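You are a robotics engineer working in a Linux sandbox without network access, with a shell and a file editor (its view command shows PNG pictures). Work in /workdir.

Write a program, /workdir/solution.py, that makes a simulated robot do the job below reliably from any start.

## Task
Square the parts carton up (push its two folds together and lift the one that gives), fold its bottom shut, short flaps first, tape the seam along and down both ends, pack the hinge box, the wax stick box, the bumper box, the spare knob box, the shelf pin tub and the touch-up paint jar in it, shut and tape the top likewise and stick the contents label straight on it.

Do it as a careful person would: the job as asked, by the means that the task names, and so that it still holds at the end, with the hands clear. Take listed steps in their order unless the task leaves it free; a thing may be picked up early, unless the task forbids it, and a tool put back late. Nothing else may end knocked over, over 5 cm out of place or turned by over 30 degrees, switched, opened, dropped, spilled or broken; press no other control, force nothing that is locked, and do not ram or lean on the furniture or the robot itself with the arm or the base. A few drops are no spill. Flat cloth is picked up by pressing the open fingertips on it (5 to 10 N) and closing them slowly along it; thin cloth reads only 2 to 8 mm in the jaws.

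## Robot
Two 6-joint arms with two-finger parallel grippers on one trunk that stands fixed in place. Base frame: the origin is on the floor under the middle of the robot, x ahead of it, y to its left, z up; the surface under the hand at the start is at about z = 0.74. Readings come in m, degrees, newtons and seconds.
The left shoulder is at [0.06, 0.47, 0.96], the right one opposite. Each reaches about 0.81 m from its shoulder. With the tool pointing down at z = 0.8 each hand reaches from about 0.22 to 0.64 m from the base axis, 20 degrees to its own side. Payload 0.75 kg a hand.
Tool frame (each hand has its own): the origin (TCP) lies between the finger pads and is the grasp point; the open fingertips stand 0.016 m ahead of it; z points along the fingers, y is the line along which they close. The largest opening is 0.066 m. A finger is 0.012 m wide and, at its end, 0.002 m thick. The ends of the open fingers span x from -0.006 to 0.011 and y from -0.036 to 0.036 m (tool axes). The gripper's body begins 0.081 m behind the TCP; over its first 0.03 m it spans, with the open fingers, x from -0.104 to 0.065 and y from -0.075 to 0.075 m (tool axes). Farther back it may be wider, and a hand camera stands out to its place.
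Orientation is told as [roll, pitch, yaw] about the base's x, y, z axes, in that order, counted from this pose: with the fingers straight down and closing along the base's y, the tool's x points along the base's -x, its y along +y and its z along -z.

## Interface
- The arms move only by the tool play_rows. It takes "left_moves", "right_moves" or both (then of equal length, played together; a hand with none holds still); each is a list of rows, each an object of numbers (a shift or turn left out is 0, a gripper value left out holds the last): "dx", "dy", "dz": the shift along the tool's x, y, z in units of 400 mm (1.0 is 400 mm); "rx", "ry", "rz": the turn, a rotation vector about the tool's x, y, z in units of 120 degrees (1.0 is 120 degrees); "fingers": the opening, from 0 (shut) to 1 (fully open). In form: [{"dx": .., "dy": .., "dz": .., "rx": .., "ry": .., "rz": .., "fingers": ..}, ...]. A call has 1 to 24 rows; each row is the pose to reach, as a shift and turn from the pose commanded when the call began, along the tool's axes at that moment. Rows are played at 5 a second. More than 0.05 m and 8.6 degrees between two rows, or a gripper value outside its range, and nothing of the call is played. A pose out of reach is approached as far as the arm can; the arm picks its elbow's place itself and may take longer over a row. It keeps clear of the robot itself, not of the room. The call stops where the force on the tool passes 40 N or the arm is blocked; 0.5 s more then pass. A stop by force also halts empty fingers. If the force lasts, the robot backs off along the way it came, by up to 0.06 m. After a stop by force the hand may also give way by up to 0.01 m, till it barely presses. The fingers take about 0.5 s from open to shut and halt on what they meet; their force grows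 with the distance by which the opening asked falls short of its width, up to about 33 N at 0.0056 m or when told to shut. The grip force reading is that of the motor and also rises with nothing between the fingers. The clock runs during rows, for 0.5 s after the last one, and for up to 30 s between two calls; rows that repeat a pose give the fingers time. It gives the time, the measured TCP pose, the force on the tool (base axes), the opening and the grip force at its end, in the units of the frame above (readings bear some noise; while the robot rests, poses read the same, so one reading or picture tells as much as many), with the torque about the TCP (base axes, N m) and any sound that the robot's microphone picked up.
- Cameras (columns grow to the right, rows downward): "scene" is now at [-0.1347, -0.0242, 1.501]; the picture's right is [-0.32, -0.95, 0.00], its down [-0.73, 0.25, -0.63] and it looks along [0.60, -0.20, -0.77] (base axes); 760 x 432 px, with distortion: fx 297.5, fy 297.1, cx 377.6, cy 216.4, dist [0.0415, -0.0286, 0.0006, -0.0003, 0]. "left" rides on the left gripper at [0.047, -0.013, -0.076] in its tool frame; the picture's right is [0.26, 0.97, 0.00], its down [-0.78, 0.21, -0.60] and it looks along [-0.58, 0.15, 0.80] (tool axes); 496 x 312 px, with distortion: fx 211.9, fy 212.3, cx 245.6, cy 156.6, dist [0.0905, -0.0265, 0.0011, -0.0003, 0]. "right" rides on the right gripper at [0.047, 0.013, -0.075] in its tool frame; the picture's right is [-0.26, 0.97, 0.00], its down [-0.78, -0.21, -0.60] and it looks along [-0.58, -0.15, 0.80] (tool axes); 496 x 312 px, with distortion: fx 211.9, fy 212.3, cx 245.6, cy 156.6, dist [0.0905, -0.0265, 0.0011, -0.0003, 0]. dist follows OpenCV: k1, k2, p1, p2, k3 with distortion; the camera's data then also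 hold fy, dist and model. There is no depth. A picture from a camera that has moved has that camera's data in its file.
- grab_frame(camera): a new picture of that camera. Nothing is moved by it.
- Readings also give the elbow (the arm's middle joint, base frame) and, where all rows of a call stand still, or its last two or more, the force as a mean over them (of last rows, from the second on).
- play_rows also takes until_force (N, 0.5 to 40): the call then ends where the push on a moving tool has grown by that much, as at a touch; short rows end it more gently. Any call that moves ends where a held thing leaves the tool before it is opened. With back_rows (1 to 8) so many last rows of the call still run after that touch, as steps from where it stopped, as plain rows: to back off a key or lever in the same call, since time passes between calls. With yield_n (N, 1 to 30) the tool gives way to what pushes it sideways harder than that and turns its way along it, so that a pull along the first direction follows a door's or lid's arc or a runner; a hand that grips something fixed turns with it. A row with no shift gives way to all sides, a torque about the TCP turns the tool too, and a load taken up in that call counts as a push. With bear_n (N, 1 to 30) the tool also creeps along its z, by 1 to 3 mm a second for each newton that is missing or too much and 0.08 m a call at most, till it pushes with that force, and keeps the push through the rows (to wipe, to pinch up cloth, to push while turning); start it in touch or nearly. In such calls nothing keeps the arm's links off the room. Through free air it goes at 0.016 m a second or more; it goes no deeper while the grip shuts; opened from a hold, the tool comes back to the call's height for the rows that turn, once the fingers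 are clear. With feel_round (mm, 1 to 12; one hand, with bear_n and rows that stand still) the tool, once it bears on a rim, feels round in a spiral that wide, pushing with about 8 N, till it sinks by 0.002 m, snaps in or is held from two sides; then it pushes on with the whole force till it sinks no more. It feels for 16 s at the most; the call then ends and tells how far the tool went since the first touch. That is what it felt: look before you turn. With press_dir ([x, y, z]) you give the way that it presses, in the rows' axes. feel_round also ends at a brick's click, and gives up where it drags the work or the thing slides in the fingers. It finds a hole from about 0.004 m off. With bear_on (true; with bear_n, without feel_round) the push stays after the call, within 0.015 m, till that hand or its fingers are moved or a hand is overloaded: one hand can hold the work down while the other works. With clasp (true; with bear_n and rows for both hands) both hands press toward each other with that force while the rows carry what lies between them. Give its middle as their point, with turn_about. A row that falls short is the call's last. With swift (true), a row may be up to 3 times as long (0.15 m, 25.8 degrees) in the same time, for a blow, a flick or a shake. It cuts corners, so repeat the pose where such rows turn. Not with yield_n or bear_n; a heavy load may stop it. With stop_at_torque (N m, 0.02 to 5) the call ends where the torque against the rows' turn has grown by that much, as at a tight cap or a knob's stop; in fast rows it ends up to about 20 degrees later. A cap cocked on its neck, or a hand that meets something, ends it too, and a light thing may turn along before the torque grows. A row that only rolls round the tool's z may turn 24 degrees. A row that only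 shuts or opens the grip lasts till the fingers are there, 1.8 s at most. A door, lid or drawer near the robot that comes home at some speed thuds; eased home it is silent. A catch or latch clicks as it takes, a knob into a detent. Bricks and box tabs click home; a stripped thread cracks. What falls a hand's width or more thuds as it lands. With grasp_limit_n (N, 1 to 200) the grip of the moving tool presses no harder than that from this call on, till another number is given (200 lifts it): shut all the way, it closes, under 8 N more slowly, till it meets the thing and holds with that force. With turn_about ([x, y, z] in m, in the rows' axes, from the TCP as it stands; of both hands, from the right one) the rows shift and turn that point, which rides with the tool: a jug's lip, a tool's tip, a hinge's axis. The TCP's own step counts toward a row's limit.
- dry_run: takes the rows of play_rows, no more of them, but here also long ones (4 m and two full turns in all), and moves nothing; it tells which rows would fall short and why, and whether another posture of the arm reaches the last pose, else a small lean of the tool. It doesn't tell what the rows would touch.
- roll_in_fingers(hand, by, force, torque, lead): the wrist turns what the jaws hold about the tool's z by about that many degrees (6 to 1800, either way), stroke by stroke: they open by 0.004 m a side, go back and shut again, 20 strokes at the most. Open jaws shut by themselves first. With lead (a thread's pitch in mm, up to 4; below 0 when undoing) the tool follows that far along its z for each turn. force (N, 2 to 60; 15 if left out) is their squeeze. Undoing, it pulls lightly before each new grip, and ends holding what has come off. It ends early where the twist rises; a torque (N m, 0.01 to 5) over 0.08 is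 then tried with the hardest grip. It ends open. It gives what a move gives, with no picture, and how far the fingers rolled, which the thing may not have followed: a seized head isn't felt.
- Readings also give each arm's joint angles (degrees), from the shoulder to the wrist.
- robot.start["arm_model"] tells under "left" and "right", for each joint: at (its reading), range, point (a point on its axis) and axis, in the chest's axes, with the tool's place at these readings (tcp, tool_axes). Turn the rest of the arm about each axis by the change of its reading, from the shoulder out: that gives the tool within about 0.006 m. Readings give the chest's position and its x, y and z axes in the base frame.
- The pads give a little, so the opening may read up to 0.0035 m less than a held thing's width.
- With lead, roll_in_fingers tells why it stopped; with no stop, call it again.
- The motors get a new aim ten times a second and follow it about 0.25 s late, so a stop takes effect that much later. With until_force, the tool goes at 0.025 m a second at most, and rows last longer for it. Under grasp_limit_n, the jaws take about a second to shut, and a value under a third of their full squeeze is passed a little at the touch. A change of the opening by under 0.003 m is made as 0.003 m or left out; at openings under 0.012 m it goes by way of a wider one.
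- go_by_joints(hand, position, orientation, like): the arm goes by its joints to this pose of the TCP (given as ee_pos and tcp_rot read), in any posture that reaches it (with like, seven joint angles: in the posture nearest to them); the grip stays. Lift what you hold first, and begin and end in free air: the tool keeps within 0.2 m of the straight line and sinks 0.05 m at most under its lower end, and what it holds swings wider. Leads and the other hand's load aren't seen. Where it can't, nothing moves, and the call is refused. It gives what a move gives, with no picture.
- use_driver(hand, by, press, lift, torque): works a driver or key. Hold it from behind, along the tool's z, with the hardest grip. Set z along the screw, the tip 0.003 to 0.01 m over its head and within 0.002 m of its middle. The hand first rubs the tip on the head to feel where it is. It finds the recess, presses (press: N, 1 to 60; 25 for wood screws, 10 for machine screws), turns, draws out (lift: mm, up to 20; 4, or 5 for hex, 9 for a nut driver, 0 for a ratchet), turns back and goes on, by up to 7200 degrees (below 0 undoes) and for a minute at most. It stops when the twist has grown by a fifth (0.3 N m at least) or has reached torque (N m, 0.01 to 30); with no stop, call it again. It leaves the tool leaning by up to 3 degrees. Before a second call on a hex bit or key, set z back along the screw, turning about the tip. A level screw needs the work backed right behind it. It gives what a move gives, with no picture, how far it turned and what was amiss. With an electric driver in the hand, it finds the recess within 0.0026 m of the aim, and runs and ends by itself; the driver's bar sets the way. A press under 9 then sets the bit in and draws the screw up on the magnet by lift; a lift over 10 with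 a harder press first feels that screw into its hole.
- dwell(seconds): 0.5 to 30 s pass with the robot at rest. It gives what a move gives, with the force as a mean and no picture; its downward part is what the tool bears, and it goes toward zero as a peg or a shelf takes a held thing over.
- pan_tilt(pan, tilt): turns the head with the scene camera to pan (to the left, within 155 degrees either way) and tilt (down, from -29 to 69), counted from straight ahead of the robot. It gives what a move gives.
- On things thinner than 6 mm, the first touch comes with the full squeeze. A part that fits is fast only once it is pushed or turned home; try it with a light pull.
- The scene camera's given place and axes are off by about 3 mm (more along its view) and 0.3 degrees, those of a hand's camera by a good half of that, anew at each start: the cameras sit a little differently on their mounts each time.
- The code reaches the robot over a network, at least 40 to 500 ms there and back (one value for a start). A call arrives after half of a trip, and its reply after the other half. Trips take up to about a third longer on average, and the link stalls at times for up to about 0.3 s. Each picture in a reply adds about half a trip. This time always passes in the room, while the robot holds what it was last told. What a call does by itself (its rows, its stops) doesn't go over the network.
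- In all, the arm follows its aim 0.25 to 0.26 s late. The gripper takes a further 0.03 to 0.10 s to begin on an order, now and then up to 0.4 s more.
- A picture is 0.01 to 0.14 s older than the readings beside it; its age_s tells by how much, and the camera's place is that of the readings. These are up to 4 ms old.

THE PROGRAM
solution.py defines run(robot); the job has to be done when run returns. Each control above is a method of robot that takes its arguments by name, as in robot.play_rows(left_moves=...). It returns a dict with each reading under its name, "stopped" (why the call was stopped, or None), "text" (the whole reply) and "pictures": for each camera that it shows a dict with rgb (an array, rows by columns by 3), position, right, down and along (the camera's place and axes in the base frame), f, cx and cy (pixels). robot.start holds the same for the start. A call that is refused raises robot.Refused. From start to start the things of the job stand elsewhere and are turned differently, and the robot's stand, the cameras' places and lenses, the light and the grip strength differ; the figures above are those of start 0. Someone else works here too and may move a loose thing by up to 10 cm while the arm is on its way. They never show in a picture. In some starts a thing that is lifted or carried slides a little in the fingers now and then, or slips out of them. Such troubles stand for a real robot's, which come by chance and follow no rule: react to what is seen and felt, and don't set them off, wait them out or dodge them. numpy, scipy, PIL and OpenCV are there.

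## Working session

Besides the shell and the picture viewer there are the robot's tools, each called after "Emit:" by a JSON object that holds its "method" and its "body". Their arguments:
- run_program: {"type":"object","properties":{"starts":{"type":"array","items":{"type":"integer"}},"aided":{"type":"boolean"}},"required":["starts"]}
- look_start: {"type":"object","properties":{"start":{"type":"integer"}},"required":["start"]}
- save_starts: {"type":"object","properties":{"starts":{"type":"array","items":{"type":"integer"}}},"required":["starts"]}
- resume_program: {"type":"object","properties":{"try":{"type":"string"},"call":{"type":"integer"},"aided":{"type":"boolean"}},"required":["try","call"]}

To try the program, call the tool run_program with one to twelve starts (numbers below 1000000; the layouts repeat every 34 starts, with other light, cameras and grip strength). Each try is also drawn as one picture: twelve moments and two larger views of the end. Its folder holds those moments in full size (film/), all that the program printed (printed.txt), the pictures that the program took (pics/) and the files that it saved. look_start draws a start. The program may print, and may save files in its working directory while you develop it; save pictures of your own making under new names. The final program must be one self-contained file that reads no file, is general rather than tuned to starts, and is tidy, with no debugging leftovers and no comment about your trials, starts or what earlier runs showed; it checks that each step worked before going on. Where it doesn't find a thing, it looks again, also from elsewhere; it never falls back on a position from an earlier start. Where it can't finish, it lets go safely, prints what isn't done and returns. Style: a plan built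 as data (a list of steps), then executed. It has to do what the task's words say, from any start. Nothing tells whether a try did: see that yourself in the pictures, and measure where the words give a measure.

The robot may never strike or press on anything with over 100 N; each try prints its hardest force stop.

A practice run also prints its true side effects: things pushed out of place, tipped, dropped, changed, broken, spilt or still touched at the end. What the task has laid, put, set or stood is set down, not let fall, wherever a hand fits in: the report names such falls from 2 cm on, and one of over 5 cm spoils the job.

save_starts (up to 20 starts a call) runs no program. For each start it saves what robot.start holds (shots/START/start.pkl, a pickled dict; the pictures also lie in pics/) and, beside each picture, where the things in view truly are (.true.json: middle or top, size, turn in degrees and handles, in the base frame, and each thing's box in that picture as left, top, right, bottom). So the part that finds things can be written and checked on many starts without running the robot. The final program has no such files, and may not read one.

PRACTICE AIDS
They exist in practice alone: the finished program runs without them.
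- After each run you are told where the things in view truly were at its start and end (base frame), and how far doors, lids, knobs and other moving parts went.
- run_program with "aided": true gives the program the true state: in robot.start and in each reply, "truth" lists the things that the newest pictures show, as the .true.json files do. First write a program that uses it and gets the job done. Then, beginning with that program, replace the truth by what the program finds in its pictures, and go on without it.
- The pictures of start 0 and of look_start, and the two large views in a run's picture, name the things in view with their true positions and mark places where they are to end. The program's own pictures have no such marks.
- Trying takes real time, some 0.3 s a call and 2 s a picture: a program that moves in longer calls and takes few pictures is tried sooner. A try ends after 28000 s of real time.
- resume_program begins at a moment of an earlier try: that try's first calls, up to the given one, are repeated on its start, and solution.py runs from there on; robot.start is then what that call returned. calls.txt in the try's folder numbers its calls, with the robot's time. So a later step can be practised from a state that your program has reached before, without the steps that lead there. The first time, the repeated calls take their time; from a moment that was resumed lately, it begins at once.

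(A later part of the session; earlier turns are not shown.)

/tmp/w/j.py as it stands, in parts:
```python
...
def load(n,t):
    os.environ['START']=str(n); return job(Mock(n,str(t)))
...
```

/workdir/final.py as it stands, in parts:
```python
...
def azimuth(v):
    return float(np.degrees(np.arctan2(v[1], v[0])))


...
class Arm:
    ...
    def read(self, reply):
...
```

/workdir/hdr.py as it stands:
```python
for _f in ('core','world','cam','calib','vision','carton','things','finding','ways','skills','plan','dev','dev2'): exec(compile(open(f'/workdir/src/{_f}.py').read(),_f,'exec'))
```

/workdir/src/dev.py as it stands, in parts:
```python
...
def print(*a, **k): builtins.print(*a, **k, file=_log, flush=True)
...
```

```bash
cd /workdir && cat /tmp/w/j.py; cat mock.py | head -70; cat src/world.py
```

```text
"""offline job from a kept state: exec, then g=load(start,time)"""
import os,sys
src=open('/workdir/mock.py').read().split("os.makedirs('/tmp/mock'")[0]; exec(src)
os.makedirs('/tmp/mock',exist_ok=True);os.chdir('/tmp/mock')
exec(open('/workdir/hdr.py').read()); import builtins; dprint=print; print=builtins.print
def load(n,t):
    os.environ['START']=str(n); return job(Mock(n,str(t)))
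def kept(run,n,step):
    return load(n,[l for l in open('/workdir/cache/index.txt') if l.startswith(f'{run}_start{n} ') and l.split()[7]==str(step)][-1].split()[4])
"""kinematic dry check of solution.py: python3 mock.py [start [kept time]]"""
import sys,pickle,json,os,runpy,copy,glob
exec(open('/workdir/src/core.py').read())
class Mock:
    class Refused(Exception): pass
    def __init__(s,n,t=None):
        s.start=pickle.load(open(f'/workdir/shots/{n%34%20}/start.pkl','rb')); s.pics=s.start['pictures']
        s.start['truth']=[]; s.kept_time=float(t or 0); st=None
        if t: st=pickle.load(open(f'/workdir/cache/k{n}_{t}.pkl','rb')); s.start.update(st['reply']); s.start['truth']=[]
        s.start['time_s']=-1.0
        s.r=dict(s.start); s.r['text']='time_s'; s.r['stopped']=None; A={h:Arm(h,s.r) for h in HANDS}; s.P={h:st['arms'][h]['sent'] if st else A[h].reading for h in A}; s.Q={h:A[h].angles for h in A}; s.n=0
    def put(s,h):
        q=np.degrees(s.Q[h])*JOINT_SIGN[h]
        s.r[h+'_ee_pos']=s.P[h][0];s.r[h+'_tcp_rot']=Rotation.from_matrix(s.P[h][1]@DOWN.T).as_euler('xyz',degrees=True);s.r[h+'_joint angles']=np.insert(q,2,0)
    def play_rows(s,**k):
        s.n+=1
        for h in HANDS:
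            p0,R0=s.P[h]
            for row in k.get(h+'_moves',[]):
                p=p0+R0@vec(*[row.get(a,0) for a in('dx','dy','dz')])*.4;R=R0@turned(vec(*[row.get(a,0) for a in('rx','ry','rz')])*120)
                q=ik(h,p,R,s.Q[h])
                if (q<JOINT_RANGE[:,0]).any() or (q>JOINT_RANGE[:,1]).any() or np.abs(q-s.Q[h]).max()>0.6: print('MOCK: bad row call',s.n,h,p,np.degrees(q).round())
                s.P[h]=p,R;s.Q[h]=q
            s.put(h)
        return dict(s.r)
    def go_by_joints(s,hand,position,orientation,like):
        s.n+=1; s.Q[hand]=np.radians(np.delete(like,2))*JOINT_SIGN[hand]; s.P[hand]=vec(*position),Rotation.from_euler('xyz',orientation,degrees=True).as_matrix()@DOWN; s.put(hand); return dict(s.r)
    def __getattr__(s,n):
        def f(**k): s.n+=1; return dict(s.r)
        return f
os.makedirs('/tmp/mock',exist_ok=True);os.chdir('/tmp/mock');n=int(sys.argv[1]) if len(sys.argv)>1 else 0;os.environ['START']=str(n)
runpy.run_path('/workdir/solution.py')['run'](Mock(n,sys.argv[2] if len(sys.argv)>2 else None));print('mock ok');os.system('grep -v see log.txt|tail -${T:-25}|cut -c1-170')


# ---------------------------------------------------------------- what the arms must keep clear of

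def block(centre, size, R=np.eye(3)):
    return np.asarray(centre, float), R, np.asarray(size, float) / 2


def stacked(blocks):
    return tuple(np.array(part) for part in zip(*blocks))


def distances(points, stack):
    """Distance from each point to the nearest of the stacked blocks."""
    centre, R, half = stack
    beyond = np.abs((points[None] - centre[:, None]) @ R) - half[:, None]
    return (np.sqrt((np.maximum(beyond, 0) ** 2).sum(2)) + np.minimum(beyond.max(2), 0)).min(0)


def gap_to(balls, stack):
    return float((distances(balls[0], stack) - balls[1]).min())


FINGER_BALLS = 16


@lru_cache(256)
def gripper_balls(hand, opening):
    """The gripper as balls (x, y, z, radius) in the tool frame, the fingers' first."""
    finger = [(0.002, 0.0, 0.011, 0.004), (0.002, 0.0, 0.0, 0.006), (0.001, 0.002, -0.015, 0.008), (0.0, 0.004, -0.032, 0.011),
              (-0.006, 0.008, -0.05, 0.013), (0.006, 0.008, -0.05, 0.013), (-0.012, 0.01, -0.068, 0.014), (0.012, 0.01, -0.068, 0.014)]
    balls = [(x, side * (opening / 2 + y), z, r) for x, y, z, r in finger for side in (1, -1)]
    balls += [(x, y, z, 0.008) for x in (-0.025, 0.0, 0.025) for y in np.linspace(-0.067, 0.067, 8) for z in (-0.089, -0.105)]
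    balls += [(0.047, -0.013 if hand == "left" else 0.013, -0.088, 0.018), (-0.08, 0.0, -0.105, 0.027), (-0.05, 0.0, -0.13, 0.018),
              (0.0, 0.0, -0.135, 0.036), (0.0, 0.0, -0.17, 0.036)]
    return np.array(balls)


def arm_balls(hand, q, opening, held=None, mounts=MOUNT):
    """Centres and radii of balls that fill the arm and what it holds (balls in the tool frame)."""
    points, _, (p, R) = chain(hand, q, mounts)
    tool = gripper_balls(hand, round(opening, 3))
    if held is not None:
        tool = np.vstack([tool, held])
    fore = points[3] + np.linspace(0, 1, 8)[:, None] * (points[2] - points[3])
    upper = points[2] + np.linspace(0.2, 0.8, 4)[:, None] * (points[1] - points[2])
    return (np.vstack([p + tool[:, :3] @ R.T, fore, upper]),
            np.r_[tool[:, 3], 0.036, 0.036, 0.036, 0.034, 0.034, 0.04, 0.05, 0.055, [0.045] * 4])


def gap_between(a, b):
    return float((cdist(a[0], b[0]) - a[1][:, None] - b[1]).min())


CAMERA_PLACE = {"left": vec(0.047, -0.013, -0.076), "right": vec(0.047, 0.013, -0.076)}
CAMERA_AXIS = {"left": vec(-0.4, 0.1, 0.91), "right": vec(-0.4, -0.1, 0.91)}
ROBOT_BLOCKS = [block((-0.12, 0, 0.72), (0.6, 1.2, 0.2)), block((-0.17, 0, 1.25), (0.14, 0.14, 0.9)),
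                block((0.04, 0.47, 0.85), (0.2, 0.18, 0.1)), block((0.04, -0.47, 0.85), (0.2, 0.18, 0.1))]


ROBOT_STACK = stacked(ROBOT_BLOCKS)


def shortest_way(nodes, free):
    """The cheapest chain of joint vectors from nodes[0] to nodes[1] such that free(a, b) holds for each leg, or None."""
    nodes = np.array(nodes)
    weighted = nodes * [1.6, 1.8, 1.3, 0.6, 0.7, 0.4]
    cost = cdist(weighted, weighted) + 0.12 + 0.8 * (np.outer(nodes[:, 4], nodes[:, 4]) < 0)
    checked = set()
    for _ in range(600):
        length, before = dijkstra(cost, indices=1, return_predecessors=True)
        if np.isinf(length[0]):
            break
        way = [0]
        while way[-1] != 1:
            way.append(before[way[-1]])
        for a, b in zip(way, way[1:]):
            if (a, b) not in checked and not free(nodes[a], nodes[b]):
                cost[a, b] = cost[b, a] = np.inf
                break
            checked.add((a, b))
        else:
            return list(nodes[way])
    return None


def way_points(hand, start, goal, rng, count):
    """Postures worth passing: above and behind both ends, and others raised between them."""
    found = []
    for q in (start, goal):
        p, R = fk(hand, q)
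        for shift in (0.05 * Z, 0.11 * Z, 0.2 * Z, -0.05 * R[:, 2], 0.06 * Z - 0.06 * R[:, 2], 0.13 * Z - 0.1 * R[:, 2]):
            try:
                found.append(ik(hand, p + shift, R, near=q))
            except OutOfReach:
                pass
        found += [q + [0, -0.2, 0, 0, 0, 0], q + [0, -0.45, 0.2, 0, 0, 0]]
    found += [start + (goal - start) * k + [0, -up, up / 3, 0, 0, 0] for k in (0.3, 0.5, 0.7) for up in (0.2, 0.45)]
    found += [start + (goal - start) * rng.random() + rng.normal(0, 1, 6) * [0.3, 0.25, 0.3, 0.4, 0.4, 0.5] + [0, -0.25, 0, 0, 0, 0]
              for _ in range(count)]
    return [q for q in found if joint_margin(q) > 6]


def best_of(options, ratings, enough):
    """The option with the best least rating; ratings(option) yields them. The search is content with less as it goes on."""
    best = -0.5, None
    for count, option in enumerate(options):
        least = np.inf
        for rating in ratings(option):
            least = min(least, rating)
            if least <= best[0]:
                break
        else:
            best = least, option
        if best[0] >= enough * 0.997 ** count:
            break
    if count > 6 or not isinstance(option, int): print('  best', round(best[0], 4), count)  # DEV
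    return best


def places_round(x, y, yaw, reach, turns):
    """Places and yaws near these, the nearest first."""
    options = [(dx, dy, turn) for dx in np.arange(reach[0], reach[1], 0.012) for dy in np.arange(reach[2], reach[3], 0.015) for turn in turns]
    return [(vec(x + dx, y + dy, TABLE), yaw + turn) for dx, dy, turn in sorted(options, key=lambda o: np.linalg.norm(o * vec(1, 1, 0.003)))]


class Planner(Rig):
    """A rig that knows what stands around it."""

    def __init__(self, robot):
        super().__init__(robot)
        self.things = {"robot": ROBOT_BLOCKS, "bench": [block((0.8, 0, TABLE - 0.05), (1.2, 3.0, 0.1))]}
        self.rng = np.random.default_rng(0)

    def balls(self, hand, q=None, opening=None, as_read=False):
        arm = self.arm[hand]
        q, opening = arm.goal if q is None else q, arm.opening if opening is None else opening
        return arm_balls(hand, q - as_read * arm.offset, opening, self.held[hand], NOMINAL if as_read else MOUNT)

    def look(self, camera):
        view = self.picture(camera)
        balls = [arm_balls(hand, arm.q, arm.opening) for hand, arm in self.arm.items()]
        return Sight(view, [np.concatenate(parts) for parts in zip(*balls)])

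    def blocks(self, skip=()):
        return [b for name, group in self.things.items() if name not in skip for b in group]

    def gauge(self, hand, opening=None, skip=(), other=True, more=()):
        """A function of the joint angles: the least distance from the arm to the things and to the other arm.

        The robot guards its own body by the joints' readings, so that is checked for the readings as well."""
        stack = stacked(self.blocks(skip) + list(more))
        mate_true, mate_read = self.balls(OTHER[hand]), self.balls(OTHER[hand], as_read=True)

        def room(q):
            true, read = self.balls(hand, q, opening), self.balls(hand, q, opening, True)
            least = min(gap_to(true, stack), gap_to(read, ROBOT_STACK))
            least = min(least, (true[0][FINGER_BALLS:, 2] - true[1][FINGER_BALLS:]).min() - TABLE)
            return min(least, gap_between(true, mate_true) - 0.005, gap_between(read, mate_read)) if other else least

        return room

    def rate(self, hand, way, fingers, skip=(), more=()):
        """How much room there is along a way, a degree to a joint's limit counting as 1.5 mm."""
        try:
            margin, path = postures_for(hand, way)[0]
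        except OutOfReach:
            return -1.0
        room = self.gauge(hand, fingers * FULL_OPENING, skip, False, more)
        return min(0.0015 * margin, *map(room, path[::-2] + path[:1]))

    @staticmethod
    def reach(hand, way):
        """Like rate, for the joints alone."""
        try:
            return 0.0015 * postures_for(hand, way)[0][0]
        except OutOfReach:
            return -1.0

    def rate_both(self, ways, fingers, skip=()):
        """Like rate, for both hands moving in step."""
        least = min(self.rate(hand, ways[hand], fingers[hand], skip) for hand in HANDS)
        for poses in zip(*(ways[hand] for hand in HANDS)) if least > 0 else ():
            for as_read in (False, True):
                least = min(least, 0.004 + gap_between(*(self.balls(hand, ik(hand, *pose[:2]), fingers[hand] * FULL_OPENING, as_read)
                                                         for hand, pose in zip(HANDS, poses))))
        return least

    def clearance(self, points):
        return float(distances(points, stacked(self.blocks(("bench", "carton")))).min())

    def transfer(self, hand, q, fingers=None):
        """Bring the arm to joint angles q through free air."""
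        arm = self.arm[hand]
        if fingers is not None and fingers * FULL_OPENING < arm.opening - 0.003:
            self.grip(hand, fingers, 2)
        room = self.gauge(hand, arm.opening if fingers is None else fingers * FULL_OPENING)
        for count in (0, 30, 80, 80):
            ends = [(self.balls(hand, s)[0], min(room(s), 0.03) - 0.003) for s in (arm.goal, q)]

            def fits(s):
                centres = self.balls(hand, s)[0]
                return room(s) >= min([0.03] + [least + 0.15 * np.abs(centres - end).max() for end, least in ends])

            def free(a, b):
                n = int(np.abs(self.balls(hand, a)[0] - self.balls(hand, b)[0]).max() / 0.015 + np.abs(a - b).max() / 0.2) + 2
                return all(fits(a + (b - a) * k / n) for k in sorted(range(1, n), key=lambda k: -(k & -k)))

            way = shortest_way([arm.goal, q] + list(filter(fits, way_points(hand, arm.goal, q, self.rng, count))), free)
            if way and all(self.leg(hand, b, fingers) for b in way[1:]):
                return
        raise Trouble(f"the {hand} arm finds no free way")

    def leg(self, hand, q, fingers):
        """Go straight by the joints; where the wrist is nearly straight, rows cannot tell the joints' way."""
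        path = self.swing_path(hand, q)
        bent = [abs(s[4]) > 0.2 for s in [self.arm[hand].goal] + path]
        first = 0
        while first < len(path):
            last = first + 1
            if bent[first] and bent[last]:
                while last < len(path) and bent[last + 1]:
                    last += 1
                went = self.follow({hand: path[first:last]}, {hand: fingers})
            else:
                while last < len(path) and not bent[last] and (last < first + 6 or abs(path[last - 1][4]) < 0.12):
                    last += 1
                went = self.by_joints(hand, path[last - 1])
                if went is None:
                    went = self.follow({hand: path[first:last]}, {hand: fingers})
            if not went or np.abs(self.arm[hand].q - self.arm[hand].goal).max() > 0.3:
                self.arm[hand].goal = self.arm[hand].q
                return False
            first = last
        if fingers is not None and abs(fingers * FULL_OPENING - self.arm[hand].opening) > 0.004:
            self.grip(hand, fingers, 2)
        return True

    def make_ready(self, hand, poses, fingers=None):
        """Go to the first of the poses, in the wrist posture that can follow them all."""
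        now = self.arm[hand].goal
        _, path = max(postures_for(hand, poses), key=lambda f: min(f[0], 10) - np.abs(f[1][0] - now).sum())
        self.transfer(hand, path[0], fingers)

    def glide(self, hand, pose):
        """If there is room, carry what the hand holds to the pose by a low way: straight, or bowed a little."""
        start, room = self.target(hand), self.gauge(hand)
        p, R = between(start, pose, 0.5)
        for up, back in product((0, 0.05, 0.1), (0, 0.04, -0.04, 0.08, 0.12)):
            way = [(p + up * Z - back * X, R), pose[:2]]
            try:
                path = joints_along(hand, densify([start] + way), self.arm[hand].goal)
            except OutOfReach:
                continue
            if min(map(joint_margin, path)) > 3 and min(map(room, path)) > 0.018:
                print('  glide', up, back)  # DEV
                self.trace({hand: way})
                return

    def view_from(self, hand, eye, point):
        """Take a picture of a point with a hand's camera from about the place `eye`."""
        now, room, options = self.arm[hand].goal, self.gauge(hand, FULL_OPENING), []
        along = unit(point - eye)
        for spin in range(0, 360, 20):
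            R = rot(along, spin) @ frame(along, np.cross(Z + 0.01 * X, along)) @ frame(CAMERA_AXIS[hand], Y).T
            try:
                first = ik(hand, eye - R @ CAMERA_PLACE[hand], R)
            except OutOfReach:
                continue
            options += [(np.abs(q - now).sum(), q) for q in (first, other_wrist(first))
                        if joint_margin(q) > 8 and room(q) > 0.025]
        if not options:
            raise OutOfReach(f"the {hand} camera cannot look from {np.round(eye, 2)}")
        self.transfer(hand, min(options, key=lambda option: option[0])[1], 1)
        self.call("dwell", seconds=0.5)
        return self.look(hand)
```

```bash
cd /workdir && grep -n "def \|^class " src/core.py src/carton.py src/cam.py | cut -c1-150; sed -n '/^def best_of/,/^$/p;/^def places_round/,/^$/p' src/*.py; awk '{print $1,$2,$4}' runs/101_start27/calls.txt | tail -75 | tr '\n' ';'
```

```text
src/core.py:23:class Trouble(Exception):
src/core.py:27:class OutOfReach(Trouble):
src/core.py:31:class Slipped(Trouble):
src/core.py:35:class Missing(Trouble):
src/core.py:39:def vec(*a):
src/core.py:43:def unit(v):
src/core.py:47:def rot(axis, degrees):
src/core.py:51:def turn_of(R):
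src/core.py:56:def turned(vector):
src/core.py:60:def heading(degrees):
src/core.py:64:def azimuth(v):
src/core.py:68:def wrap(degrees, period=360.0):
src/core.py:72:def frame(z, y):
src/core.py:79:def aim(az, down, roll=0.0):
src/core.py:84:def between(a, b, k):
src/core.py:88:def raised(pose, by):
src/core.py:92:def placed(grip, origin, axes):
src/core.py:97:def steps_needed(a, b, step, turn):
src/core.py:115:def about_z(a):
src/core.py:120:def about_y(a):
src/core.py:125:def chain(hand, q, mounts=MOUNT):
src/core.py:140:def fk(hand, q, mounts=MOUNT):
src/core.py:144:def ik(hand, p, R, near=None):
src/core.py:164:def other_wrist(q):
src/core.py:169:def densify(poses):
src/core.py:177:def joints_along(hand, poses, q):
src/core.py:187:def postures_for(hand, poses):
src/core.py:202:def joint_margin(q):
src/core.py:208:def joint_torques(hand, q, force, at):
src/core.py:213:def sag(hand, q, load):
src/core.py:228:def halted(reply):
src/core.py:232:class Arm:
src/core.py:235:    def __init__(self, hand, reply):
src/core.py:243:    def read(self, reply):
src/core.py:252:    def resync(self):
src/core.py:260:    def pose(self):
src/core.py:265:    def q(self):
src/core.py:274:    def target(self):
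src/core.py:277:    def command(self, q, lead, push):
src/core.py:285:    def commands(self, path, start, pushes):
src/core.py:293:class Rig:
src/core.py:296:    def __init__(self, robot):
src/core.py:303:    def call(self, name, **arguments):
src/core.py:312:    def pose(self, hand):
src/core.py:315:    def target(self, hand):
src/core.py:318:    def send(self, poses, fingers):
src/core.py:352:    def follow(self, paths, fingers=None, start=None, pushes=None):
src/core.py:362:    def trace(self, ways, step=0.03, turn=6.5, fingers=None):
src/core.py:377:    def go(self, hand, p, R=None, fingers=None, step=0.03):
src/core.py:380:    def swing_path(self, hand, q, least=1):
src/core.py:390:    def swing(self, poses, fingers=None):
src/core.py:398:    def by_joints(self, hand, q):
src/core.py:414:    def check_grips(self):
src/core.py:420:    def let_go(self, hand):
src/core.py:423:    def settle(self, hand, within=0.002, tries=3):
src/core.py:435:    def grip(self, hand, opening, rows=4):
src/core.py:443:    def picture(self, camera):
src/carton.py:9:def tip(p, R):
src/carton.py:22:class Flat:
src/carton.py:25:    def __init__(self, middle, yaw, angle=2.0):
src/carton.py:28:    def at(self, along, across=0.0, up=0.0):
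src/carton.py:31:    def surface(self):
src/carton.py:34:    def blocks(self):
src/carton.py:41:class Carton:
src/carton.py:46:    def __init__(self, place, yaw, stance, flaps=(0, 0), shear=0.0):
src/carton.py:54:    def at(self, along, across, up=0.0):
src/carton.py:58:    def with_flaps(self, short, long):
src/carton.py:61:    def hinge(self, kind, side):
src/carton.py:67:    def sides(self):
src/carton.py:76:    def blocks(self):
src/carton.py:81:    def points(self):
src/carton.py:90:    def edges(self):
src/carton.py:100:    def surface(self):
src/carton.py:107:def on_flap(hinge, inward, angle, radius, off=0.0):
src/cam.py:5:class View:
src/cam.py:8:    def __init__(self, picture):
src/cam.py:18:    def carry(self, old, new):
src/cam.py:23:    def adjusted(self, fix):
src/cam.py:27:    def _distort(self, x, y):
src/cam.py:34:    def project(self, points):
src/cam.py:40:    def local_rays(self, pixels):
src/cam.py:47:    def shows(self, pixels, margin=2):
src/cam.py:50:    def sample(self, image, pixels):
src/cam.py:55:    def top_view(self, image, xs, ys, z=TABLE):
src/cam.py:66:def blueness(view):
src/cam.py:71:def find_mark(view):
src/cam.py:86:def tape_sightings(view, mark, reach):
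src/cam.py:120:def tape_misfit(view, mark, rays, normals):
src/cam.py:128:def fit_calibration(shots, mark):
src/cam.py:137:    def errors(x):
src/cam.py:144:    def placed_views(fit):
src/cam.py:152:    def misfit(x, seen):
src/cam.py:157:    def loss(z):
def best_of(options, ratings, enough):
    """The option with the best least rating; ratings(option) yields them. The search is content with less as it goes on."""
    best = -0.5, None
    for count, option in enumerate(options):
        least = np.inf
        for rating in ratings(option):
            least = min(least, rating)
            if least <= best[0]:
                break
        else:
            best = least, option
        if best[0] >= enough * 0.997 ** count:
            break
    if count > 6 or not isinstance(option, int): print('  best', round(best[0], 4), count)  # DEV
    return best

def places_round(x, y, yaw, reach, turns):
    """Places and yaws near these, the nearest first."""
    options = [(dx, dy, turn) for dx in np.arange(reach[0], reach[1], 0.012) for dy in np.arange(reach[2], reach[3], 0.015) for turn in turns]
    return [(vec(x + dx, y + dy, TABLE), yaw + turn) for dx, dy, turn in sorted(options, key=lambda o: np.linalg.norm(o * vec(1, 1, 0.003)))]

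610 1234.2 play_rows;611 1236.9 play_rows;612 1238.4 play_rows;613 1240.1 play_rows;614 1241.7 play_rows;615 1243.6 play_rows;616 1246.4 play_rows;617 1247.8 pan_tilt;618 1248.9 dwell;619 1249.1 grab_frame;620 1254.1 pan_tilt;621 1255.3 dwell;622 1255.5 grab_frame;623 1259.0 grab_frame;624 1263.2 play_rows;625 1263.4 grab_frame;626 1265.5 play_rows;627 1267.2 play_rows;628 1267.4 grab_frame;629 1269.2 play_rows;630 1270.9 play_rows;631 1272.8 play_rows;632 1274.3 play_rows;633 1275.7 play_rows;634 1277.0 play_rows;635 1278.7 play_rows;636 1280.4 play_rows;637 1282.3 play_rows;638 1285.0 play_rows;639 1286.4 pan_tilt;640 1287.6 dwell;641 1287.7 grab_frame;642 1292.8 pan_tilt;643 1294.0 dwell;644 1294.1 grab_frame;645 1296.5 grab_frame;646 1301.4 play_rows;647 1301.5 grab_frame;648 1303.5 play_rows;649 1305.1 play_rows;650 1305.4 grab_frame;651 1307.2 play_rows;652 1308.9 play_rows;653 1310.2 play_rows;654 1311.7 play_rows;655 1313.4 play_rows;656 1315.0 play_rows;657 1316.9 play_rows;658 1319.7 play_rows;659 1321.1 pan_tilt;660 1322.2 dwell;661 1322.4 grab_frame;662 1327.5 pan_tilt;663 1328.7 dwell;664 1328.9 grab_frame;665 1331.8 grab_frame;666 1336.3 play_rows;667 1336.5 grab_frame;668 1338.7 play_rows;669 1340.3 play_rows;670 1340.5 grab_frame;671 1342.3 play_rows;672 1344.0 play_rows;673 1345.3 play_rows;674 1346.8 play_rows;675 1348.5 play_rows;676 1350.1 play_rows;677 1352.0 play_rows;678 1354.8 play_rows;679 1356.2 pan_tilt;680 1357.4 dwell;681 1357.5 grab_frame;682 1362.8 pan_tilt;683 1363.9 dwell;684 1364.1 grab_frame;
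```

```bash
cd /workdir && sed -n 140,226p src/core.py; cat src/carton.py | sed -n 22,110p; grep -h "see label" runs/09[89]_*/log.txt runs/100_*/log.txt | head -3; grep -c . cache/index.txt; grep '^100_start170' cache/index.txt | head -30
```

```text
def fk(hand, q, mounts=MOUNT):
    return chain(hand, q, mounts)[2]


def ik(hand, p, R, near=None):
    """Joint angles for a tool pose, in the wrist posture nearest to `near`."""
    shoulder, base = MOUNT[hand]
    w = (p - WRIST_TO_TCP * R[:, 2] - shoulder) @ base
    cosine = (w @ w - UPPER_ARM ** 2 - FOREARM ** 2) / (2 * UPPER_ARM * FOREARM)
    if abs(cosine) > 1:
        raise OutOfReach(f"the {hand} arm does not reach {np.round(p, 3)}")
    bend = np.arccos(cosine)
    q0 = np.arctan2(w[1], w[0])
    q1 = (np.arctan2(np.hypot(w[0], w[1]), w[2]) - ELBOW_LEAN
          - np.arctan2(FOREARM * np.sin(bend), UPPER_ARM + FOREARM * cosine))
    q2 = bend + ELBOW_LEAN
    W = (base @ about_z(q0) @ about_y(q1 + q2)).T @ R
    q3, q4, q5 = np.arctan2(W[1, 2], W[0, 2]), np.arccos(np.clip(W[2, 2], -1, 1)), np.arctan2(W[2, 1], -W[2, 0])
    q = vec(q0, q1, q2, q3, q4, q5)
    if near is None:
        return q
    return min((q, other_wrist(q)), key=lambda s: np.abs(s - near).sum())


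def other_wrist(q):
    """The second wrist posture that gives the same tool pose."""
    return vec(*q[:3], q[3] - np.copysign(np.pi, q[3]), -q[4], q[5] - np.copysign(np.pi, q[5]))


def densify(poses):
    out = [poses[0]]
    for a, b in zip(poses, poses[1:]):
        n = steps_needed(a, b, 0.03, 6.5)
        out += [between(a, b, (i + 1) / n) for i in range(n)]
    return out


def joints_along(hand, poses, q):
    path = []
    for p, R in poses:
        before, q = q, ik(hand, p, R, near=q)
        if np.abs(q - before).max() > 0.9 or np.any(q < JOINT_RANGE[:, 0]) or np.any(q > JOINT_RANGE[:, 1]):
            raise OutOfReach(f"the {hand} arm's joints cannot follow to {np.round(p, 3)}")
        path.append(q)
    return path


def postures_for(hand, poses):
    """The joint paths that follow all the poses, as (margin, path), best first."""
    poses, found = densify([pose[:2] for pose in poses]), []
    first = ik(hand, *poses[0])
    for q in (first, other_wrist(first)):
        try:
            path = joints_along(hand, poses, q)
            found.append((min(map(joint_margin, path)), path))
        except OutOfReach:
            pass
    if not found:
        raise OutOfReach(f"the {hand} arm cannot follow the way from {np.round(poses[0][0], 3)}")
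    return sorted(found, key=lambda f: -f[0])


def joint_margin(q):
    """Degrees left to the nearest joint limit, full stretch or straight wrist."""
    left = min((q - JOINT_RANGE[:, 0]).min(), (JOINT_RANGE[:, 1] - q).min(), q[2] - ELBOW_LEAN - 0.12, abs(q[4]) - 0.1)
    return float(np.degrees(left))


def joint_torques(hand, q, force, at):
    points, axes, _ = chain(hand, q)
    return np.cross(axes, at - points) @ force


def sag(hand, q, load):
    """How far the soft joints give under the arm's own weight and a load (newtons, place in the tool frame)."""
    points, _, (p, R) = chain(hand, q)
    own = (joint_torques(hand, q, -5.5 * Z, points[2]) * [0, 1, 0, 0, 0, 0]
           + joint_torques(hand, q, -6.9 * Z, (points[2] + points[3]) / 2) * [0, 1, 1, 0, 0, 0]
           + joint_torques(hand, q, -8.8 * Z, points[3] + 0.08 * R[:, 2]))
    give = np.radians(own * [0, 0.2, 0.17, 0, 0, 0] + [0, -0.72, -0.58, 0, 0, 0])
    return give + joint_torques(hand, q, -load[0] * Z, p + R @ load[1]) / JOINT_STIFFNESS


# ---------------------------------------------------------------- motion

NO_LOAD = (0.0, np.zeros(3))

class Flat:
    """The carton lying flat: its middle, the direction from its left fold to its right one, and how far those have opened."""

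    def __init__(self, middle, yaw, angle=2.0):
        self.middle, self.yaw, self.along, self.angle = vec(*middle[:2], TABLE), yaw, heading(yaw), angle

    def at(self, along, across=0.0, up=0.0):
        return self.middle + rot(Z, self.yaw) @ vec(along, across, up)

    def surface(self):
        return np.array([self.at(x, y, 0.007) for x, y, _ in border((LENGTH + WIDTH, 0.272))])

    def blocks(self):
        return [block(self.at(0, 0, 0.007), (LENGTH + WIDTH, 0.272, 0.014), rot(Z, self.yaw))]


LYING, ON_FLAPS, UPRIGHT = "lying on its side", "standing on its open flaps", "standing on its bottom"


class Carton:
    """The opened carton: the place of its middle, its long direction, how it stands, and its upper flaps' angles.

    Lying, its upper end is the one toward the robot. Shear is by how much its corners are off the square."""

    def __init__(self, place, yaw, stance, flaps=(0, 0), shear=0.0):
        self.yaw, self.stance, self.flaps, self.shear = yaw, stance, tuple(flaps), shear
        level = {LYING: 0.002 + (WIDTH + 0.002) / 2 * np.cos(np.radians(shear)), ON_FLAPS: 0.137, UPRIGHT: 0.052}[stance]
        self.centre, self.along = vec(*place[:2], TABLE + level), heading(yaw)
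        self.up = heading(yaw - 90) if stance == LYING else Z
        self.across = np.cross(self.up, self.along)
        self.slant = rot(self.up, -shear) @ self.across

    def at(self, along, across, up=0.0):
        """A point given from the middle of the upper rim."""
        return self.centre + along * self.along + across * self.slant + (HEIGHT / 2 + up) * self.up

    def with_flaps(self, short, long):
        return Carton(self.centre, self.yaw, self.stance, (short, long), self.shear)

    def hinge(self, kind, side):
        """Middle of an upper flap's crease, and the way in which that flap folds."""
        if kind == "short":
            return self.at(side * (LENGTH / 2 + 0.001), 0, -BOARD), side * np.cross(self.up, self.slant)
        return self.at(0, side * (WIDTH / 2 + 0.001)), -side * self.across

    def sides(self):
        """For each wall: its crease, its axes, its width and depth, and its flap's axes and length."""
        for kind, span, reach, angle in zip(("short", "long"), (WIDTH, LENGTH), (SHORT_FLAP, LONG_FLAP), self.flaps):
            for side in (1, -1):
                hinge, inward = self.hinge(kind, side)
                axes = np.column_stack([inward, np.cross(self.up, inward), self.up])
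                depth = (hinge - self.centre) @ self.up + (0.052 if self.stance == UPRIGHT else HEIGHT / 2 + reach)
                yield hinge, axes, span, depth, rot(axes[:, 1], angle) @ axes, reach

    def blocks(self):
        return [b for hinge, axes, span, depth, flap, reach in self.sides()
                for b in (block(hinge - depth / 2 * self.up, (BOARD, span, depth), axes),
                          block(hinge + reach / 2 * flap[:, 2], (BOARD, span - 0.005, reach), flap))]

    def points(self):
        """For each wall, both ends of its foot, of its crease and of its flap's free edge."""
        out = []
        for hinge, axes, span, depth, flap, reach in self.sides():
            outside, half = hinge - 0.003 * axes[:, 0], (span / 2 + 0.003) * axes[:, 1]
            edge = hinge + reach * flap[:, 2] - 0.001 * flap[:, 0]
            out += [middle + end * half for middle in (outside - depth * self.up, outside, edge) for end in (1, -1)]
        return np.array(out)

    def edges(self):
        """Those that can be seen as edges, as pairs of indices into points()."""
        pairs = []
        for wall in range(4):
            angle, covered = self.flaps[wall // 2], wall < 2 and self.flaps[1] > 70
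            own = [(0, 1), (0, 2)] + [(2, 3)] * bool(angle > 25 or self.stance == LYING)
            own += [] if covered or wall > 1 and angle > 80 else [(2, 4), (3, 5), (4, 5)]
            pairs += [(6 * wall + a, 6 * wall + b) for a, b in own]
        return pairs

    def surface(self):
        """Points spread over all its edges."""
        points = self.points()
        return np.vstack([np.linspace(points[6 * wall + a], points[6 * wall + b], 9)
                          for wall in range(4) for a, b in ((0, 1), (0, 2), (2, 3), (2, 4), (4, 5))])


def on_flap(hinge, inward, angle, radius, off=0.0):
    """The point at radius from a flap's crease, off its outer face, when it is folded by angle."""
    c, s = np.cos(np.radians(angle)), np.sin(np.radians(angle))
    return hinge + radius * (c * Z + s * inward) + off * (s * Z - c * inward)
#67 see label [1. 1.] 0 [0.75 1.  ]
#790 see label [1. 1.] 0 [0.76 0.96]
#797 see label [1. 1.] 0 [0.76 1.  ]
2715
100_start170 start 170 time 128.9 n 58 0 calibrate the arms and cameras
100_start170 start 170 time 161.0 n 73 1 find the things
100_start170 start 170 time 203.1 n 92 2 set the items aside
100_start170 start 170 time 237.2 n 108 3 set the items aside
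100_start170 start 170 time 276.0 n 125 4 set the items aside
100_start170 start 170 time 321.0 n 146 5 set the items aside
100_start170 start 170 time 364.8 n 166 6 set the items aside
100_start170 start 170 time 417.3 n 192 7 set the items aside
100_start170 start 170 time 521.3 n 227 8 square the carton up
100_start170 start 170 time 590.4 n 252 9 stand the carton bottom up
100_start170 start 170 time 686.5 n 291 10 fold the bottom shut, short flaps first
100_start170 start 170 time 921.2 n 389 11 tape the bottom
100_start170 start 170 time 936.4 n 395 12 put the tape gun back
100_start170 start 170 time 997.1 n 420 13 turn the carton over
100_start170 start 170 time 1069.1 n 456 14 pack the wax stick box
100_start170 start 170 time 1148.4 n 495 15 pack the bumper box
100_start170 start 170 time 1215.9 n 527 16 pack the hinge box
100_start170 start 170 time 1277.8 n 557 17 pack the touch-up paint jar
100_start170 start 170 time 1349.7 n 590 18 pack the shelf pin tub
100_start170 start 170 time 1415.5 n 619 19 pack the spare knob box
100_start170 start 170 time 1557.9 n 681 20 fold the top shut, short flaps first
100_start170 start 170 time 1786.2 n 778 21 tape the top
100_start170 start 170 time 1800.9 n 784 22 put the tape gun back
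100_start170 start 170 time 1884.0 n 822 23 lay the label on
100_start170 start 170 time 1928.0 n 839 24 press the label on, straight
```

```bash
cd /workdir && cat > /tmp/w/lay.py <<'E'
exec(open('/tmp/w/j.py').read())
rows={}
for l in open('/workdir/cache/index.txt'):
    w=l.split()
    if len(w)>7 and w[7]=='1' and w[0][:3] in('098','100','095','096','094','093','092','091'):
        rows[int(w[2])%34]=(int(w[2]),w[4])
for k in sorted(rows):
    g=load(*rows[k]); c=g.things['card'][0]
    e=c[0]-0.1*c[1][:,0]
    print(k,rows[k],'mark',g.mark[:2].round(3),'feeder-mark',(g.feeder.middle-g.mark)[:2].round(3),round(g.feeder.yaw),'card',(e-g.mark)[:2].round(3),round(azimuth(c[1][:,0])),'gun',(g.gun.handle-g.mark)[:2].round(3),round(g.gun.yaw),'flat',(g.flat.middle-g.mark)[:2].round(3),round(g.flat.yaw))
E
python3 /tmp/w/lay.py
```

```text
0 (170, '161.0') mark [ 0.479 -0.344] feeder-mark [0.111 0.35 ] 0 card [0.202 0.004] 0 gun [-0.074 -0.369] 9 flat [-0.01  -0.001] -90
1 (171, '139.1') mark [ 0.479 -0.346] feeder-mark [0.112 0.428] 1 card [0.266 0.08 ] 21 gun [-0.095 -0.375] 7 flat [ 0.027 -0.04 ] -62
2 (172, '142.7') mark [ 0.431 -0.396] feeder-mark [0.122 0.416] -19 card [0.27  0.056] -15 gun [-0.02  -0.354] 9 flat [-0.007 -0.032] -68
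3 (173, '137.1') mark [ 0.478 -0.295] feeder-mark [0.097 0.367] -4 card [0.242 0.012] -9 gun [ 0.03  -0.378] 8 flat [-0.018 -0.045] -81
4 (174, '147.1') mark [ 0.478 -0.395] feeder-mark [0.111 0.35 ] 0 card [ 0.202 -0.004] 0 gun [-0.074 -0.368] 9 flat [-0.01  -0.001] -90
5 (175, '130.4') mark [ 0.479 -0.347] feeder-mark [0.041 0.305] -17 card [0.254 0.156] -18 gun [ 0.006 -0.324] 0 flat [-0.057 -0.023] -98
6 (176, '151.9') mark [ 0.478 -0.346] feeder-mark [0.026 0.362] -5 card [0.298 0.088] -18 gun [-0.018 -0.349] 1 flat [ 0.02  -0.017] -110
7 (143, '134.3') mark [ 0.479 -0.244] feeder-mark [0.121 0.298] 2 card [0.278 0.116] -9 gun [-0.053 -0.345] 0 flat [ 0.021 -0.034] -102
8 (144, '149.4') mark [ 0.482 -0.345] feeder-mark [0.113 0.359] 4 card [0.238 0.024] 6 gun [-0.074 -0.348] 24 flat [-0.004 -0.013] -86
9 (145, '132.1') mark [ 0.478 -0.245] feeder-mark [0.161 0.333] -12 card [0.318 0.144] -9 gun [-0.095 -0.348] 0 flat [ 0.025 -0.023] -64
10 (146, '136.5') mark [ 0.478 -0.347] feeder-mark [0.148 0.39 ] -17 card [0.206 0.052] 0 gun [-0.08  -0.335] 20 flat [-0.008 -0.006] -88
11 (147, '148.9') mark [ 0.479 -0.244] feeder-mark [0.164 0.331] -18 card [ 0.218 -0.004] 3 gun [-0.061 -0.306] -3 flat [ 0.015 -0.014] -68
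12 (148, '143.2') mark [ 0.479 -0.345] feeder-mark [0.113 0.414] -1 card [0.194 0.024] -6 gun [-0.094 -0.324] 16 flat [-0.018 -0.003] -91
13 (149, '132.7') mark [ 0.48  -0.347] feeder-mark [0.111 0.35 ] 0 card [ 0.202 -0.004] 0 gun [-0.074 -0.368] 9 flat [-0.01  -0.001] -90
14 (116, '139.2') mark [ 0.48  -0.344] feeder-mark [0.108 0.392] -4 card [0.174 0.036] 0 gun [ 0.003 -0.383] 12 flat [-0.052 -0.041] -95
15 (151, '132.1') mark [ 0.479 -0.247] feeder-mark [0.11 0.35] 0 card [ 0.202 -0.012] 0 gun [-0.074 -0.369] 9 flat [-0.01 -0.  ] -90
16 (152, '155.7') mark [ 0.48  -0.344] feeder-mark [0.084 0.355] 1 card [0.234 0.104] -6 gun [-0.068 -0.362] 16 flat [-0.005 -0.02 ] -77
17 (153, '135.9') mark [ 0.478 -0.345] feeder-mark [0.118 0.372] 11 card [0.298 0.088] 12 gun [-0.084 -0.337] -1 flat [-0.005 -0.02 ] -112
18 (154, '128.1') mark [ 0.429 -0.445] feeder-mark [0.138 0.304] -9 card [ 0.174 -0.032] 0 gun [ 0.008 -0.348] -1 flat [-0.056  0.013] -84
19 (155, '137.0') mark [ 0.478 -0.244] feeder-mark [0.119 0.302] 10 card [ 0.222 -0.012] 3 gun [-0.056 -0.307] -3 flat [-0.07  -0.002] -90
```

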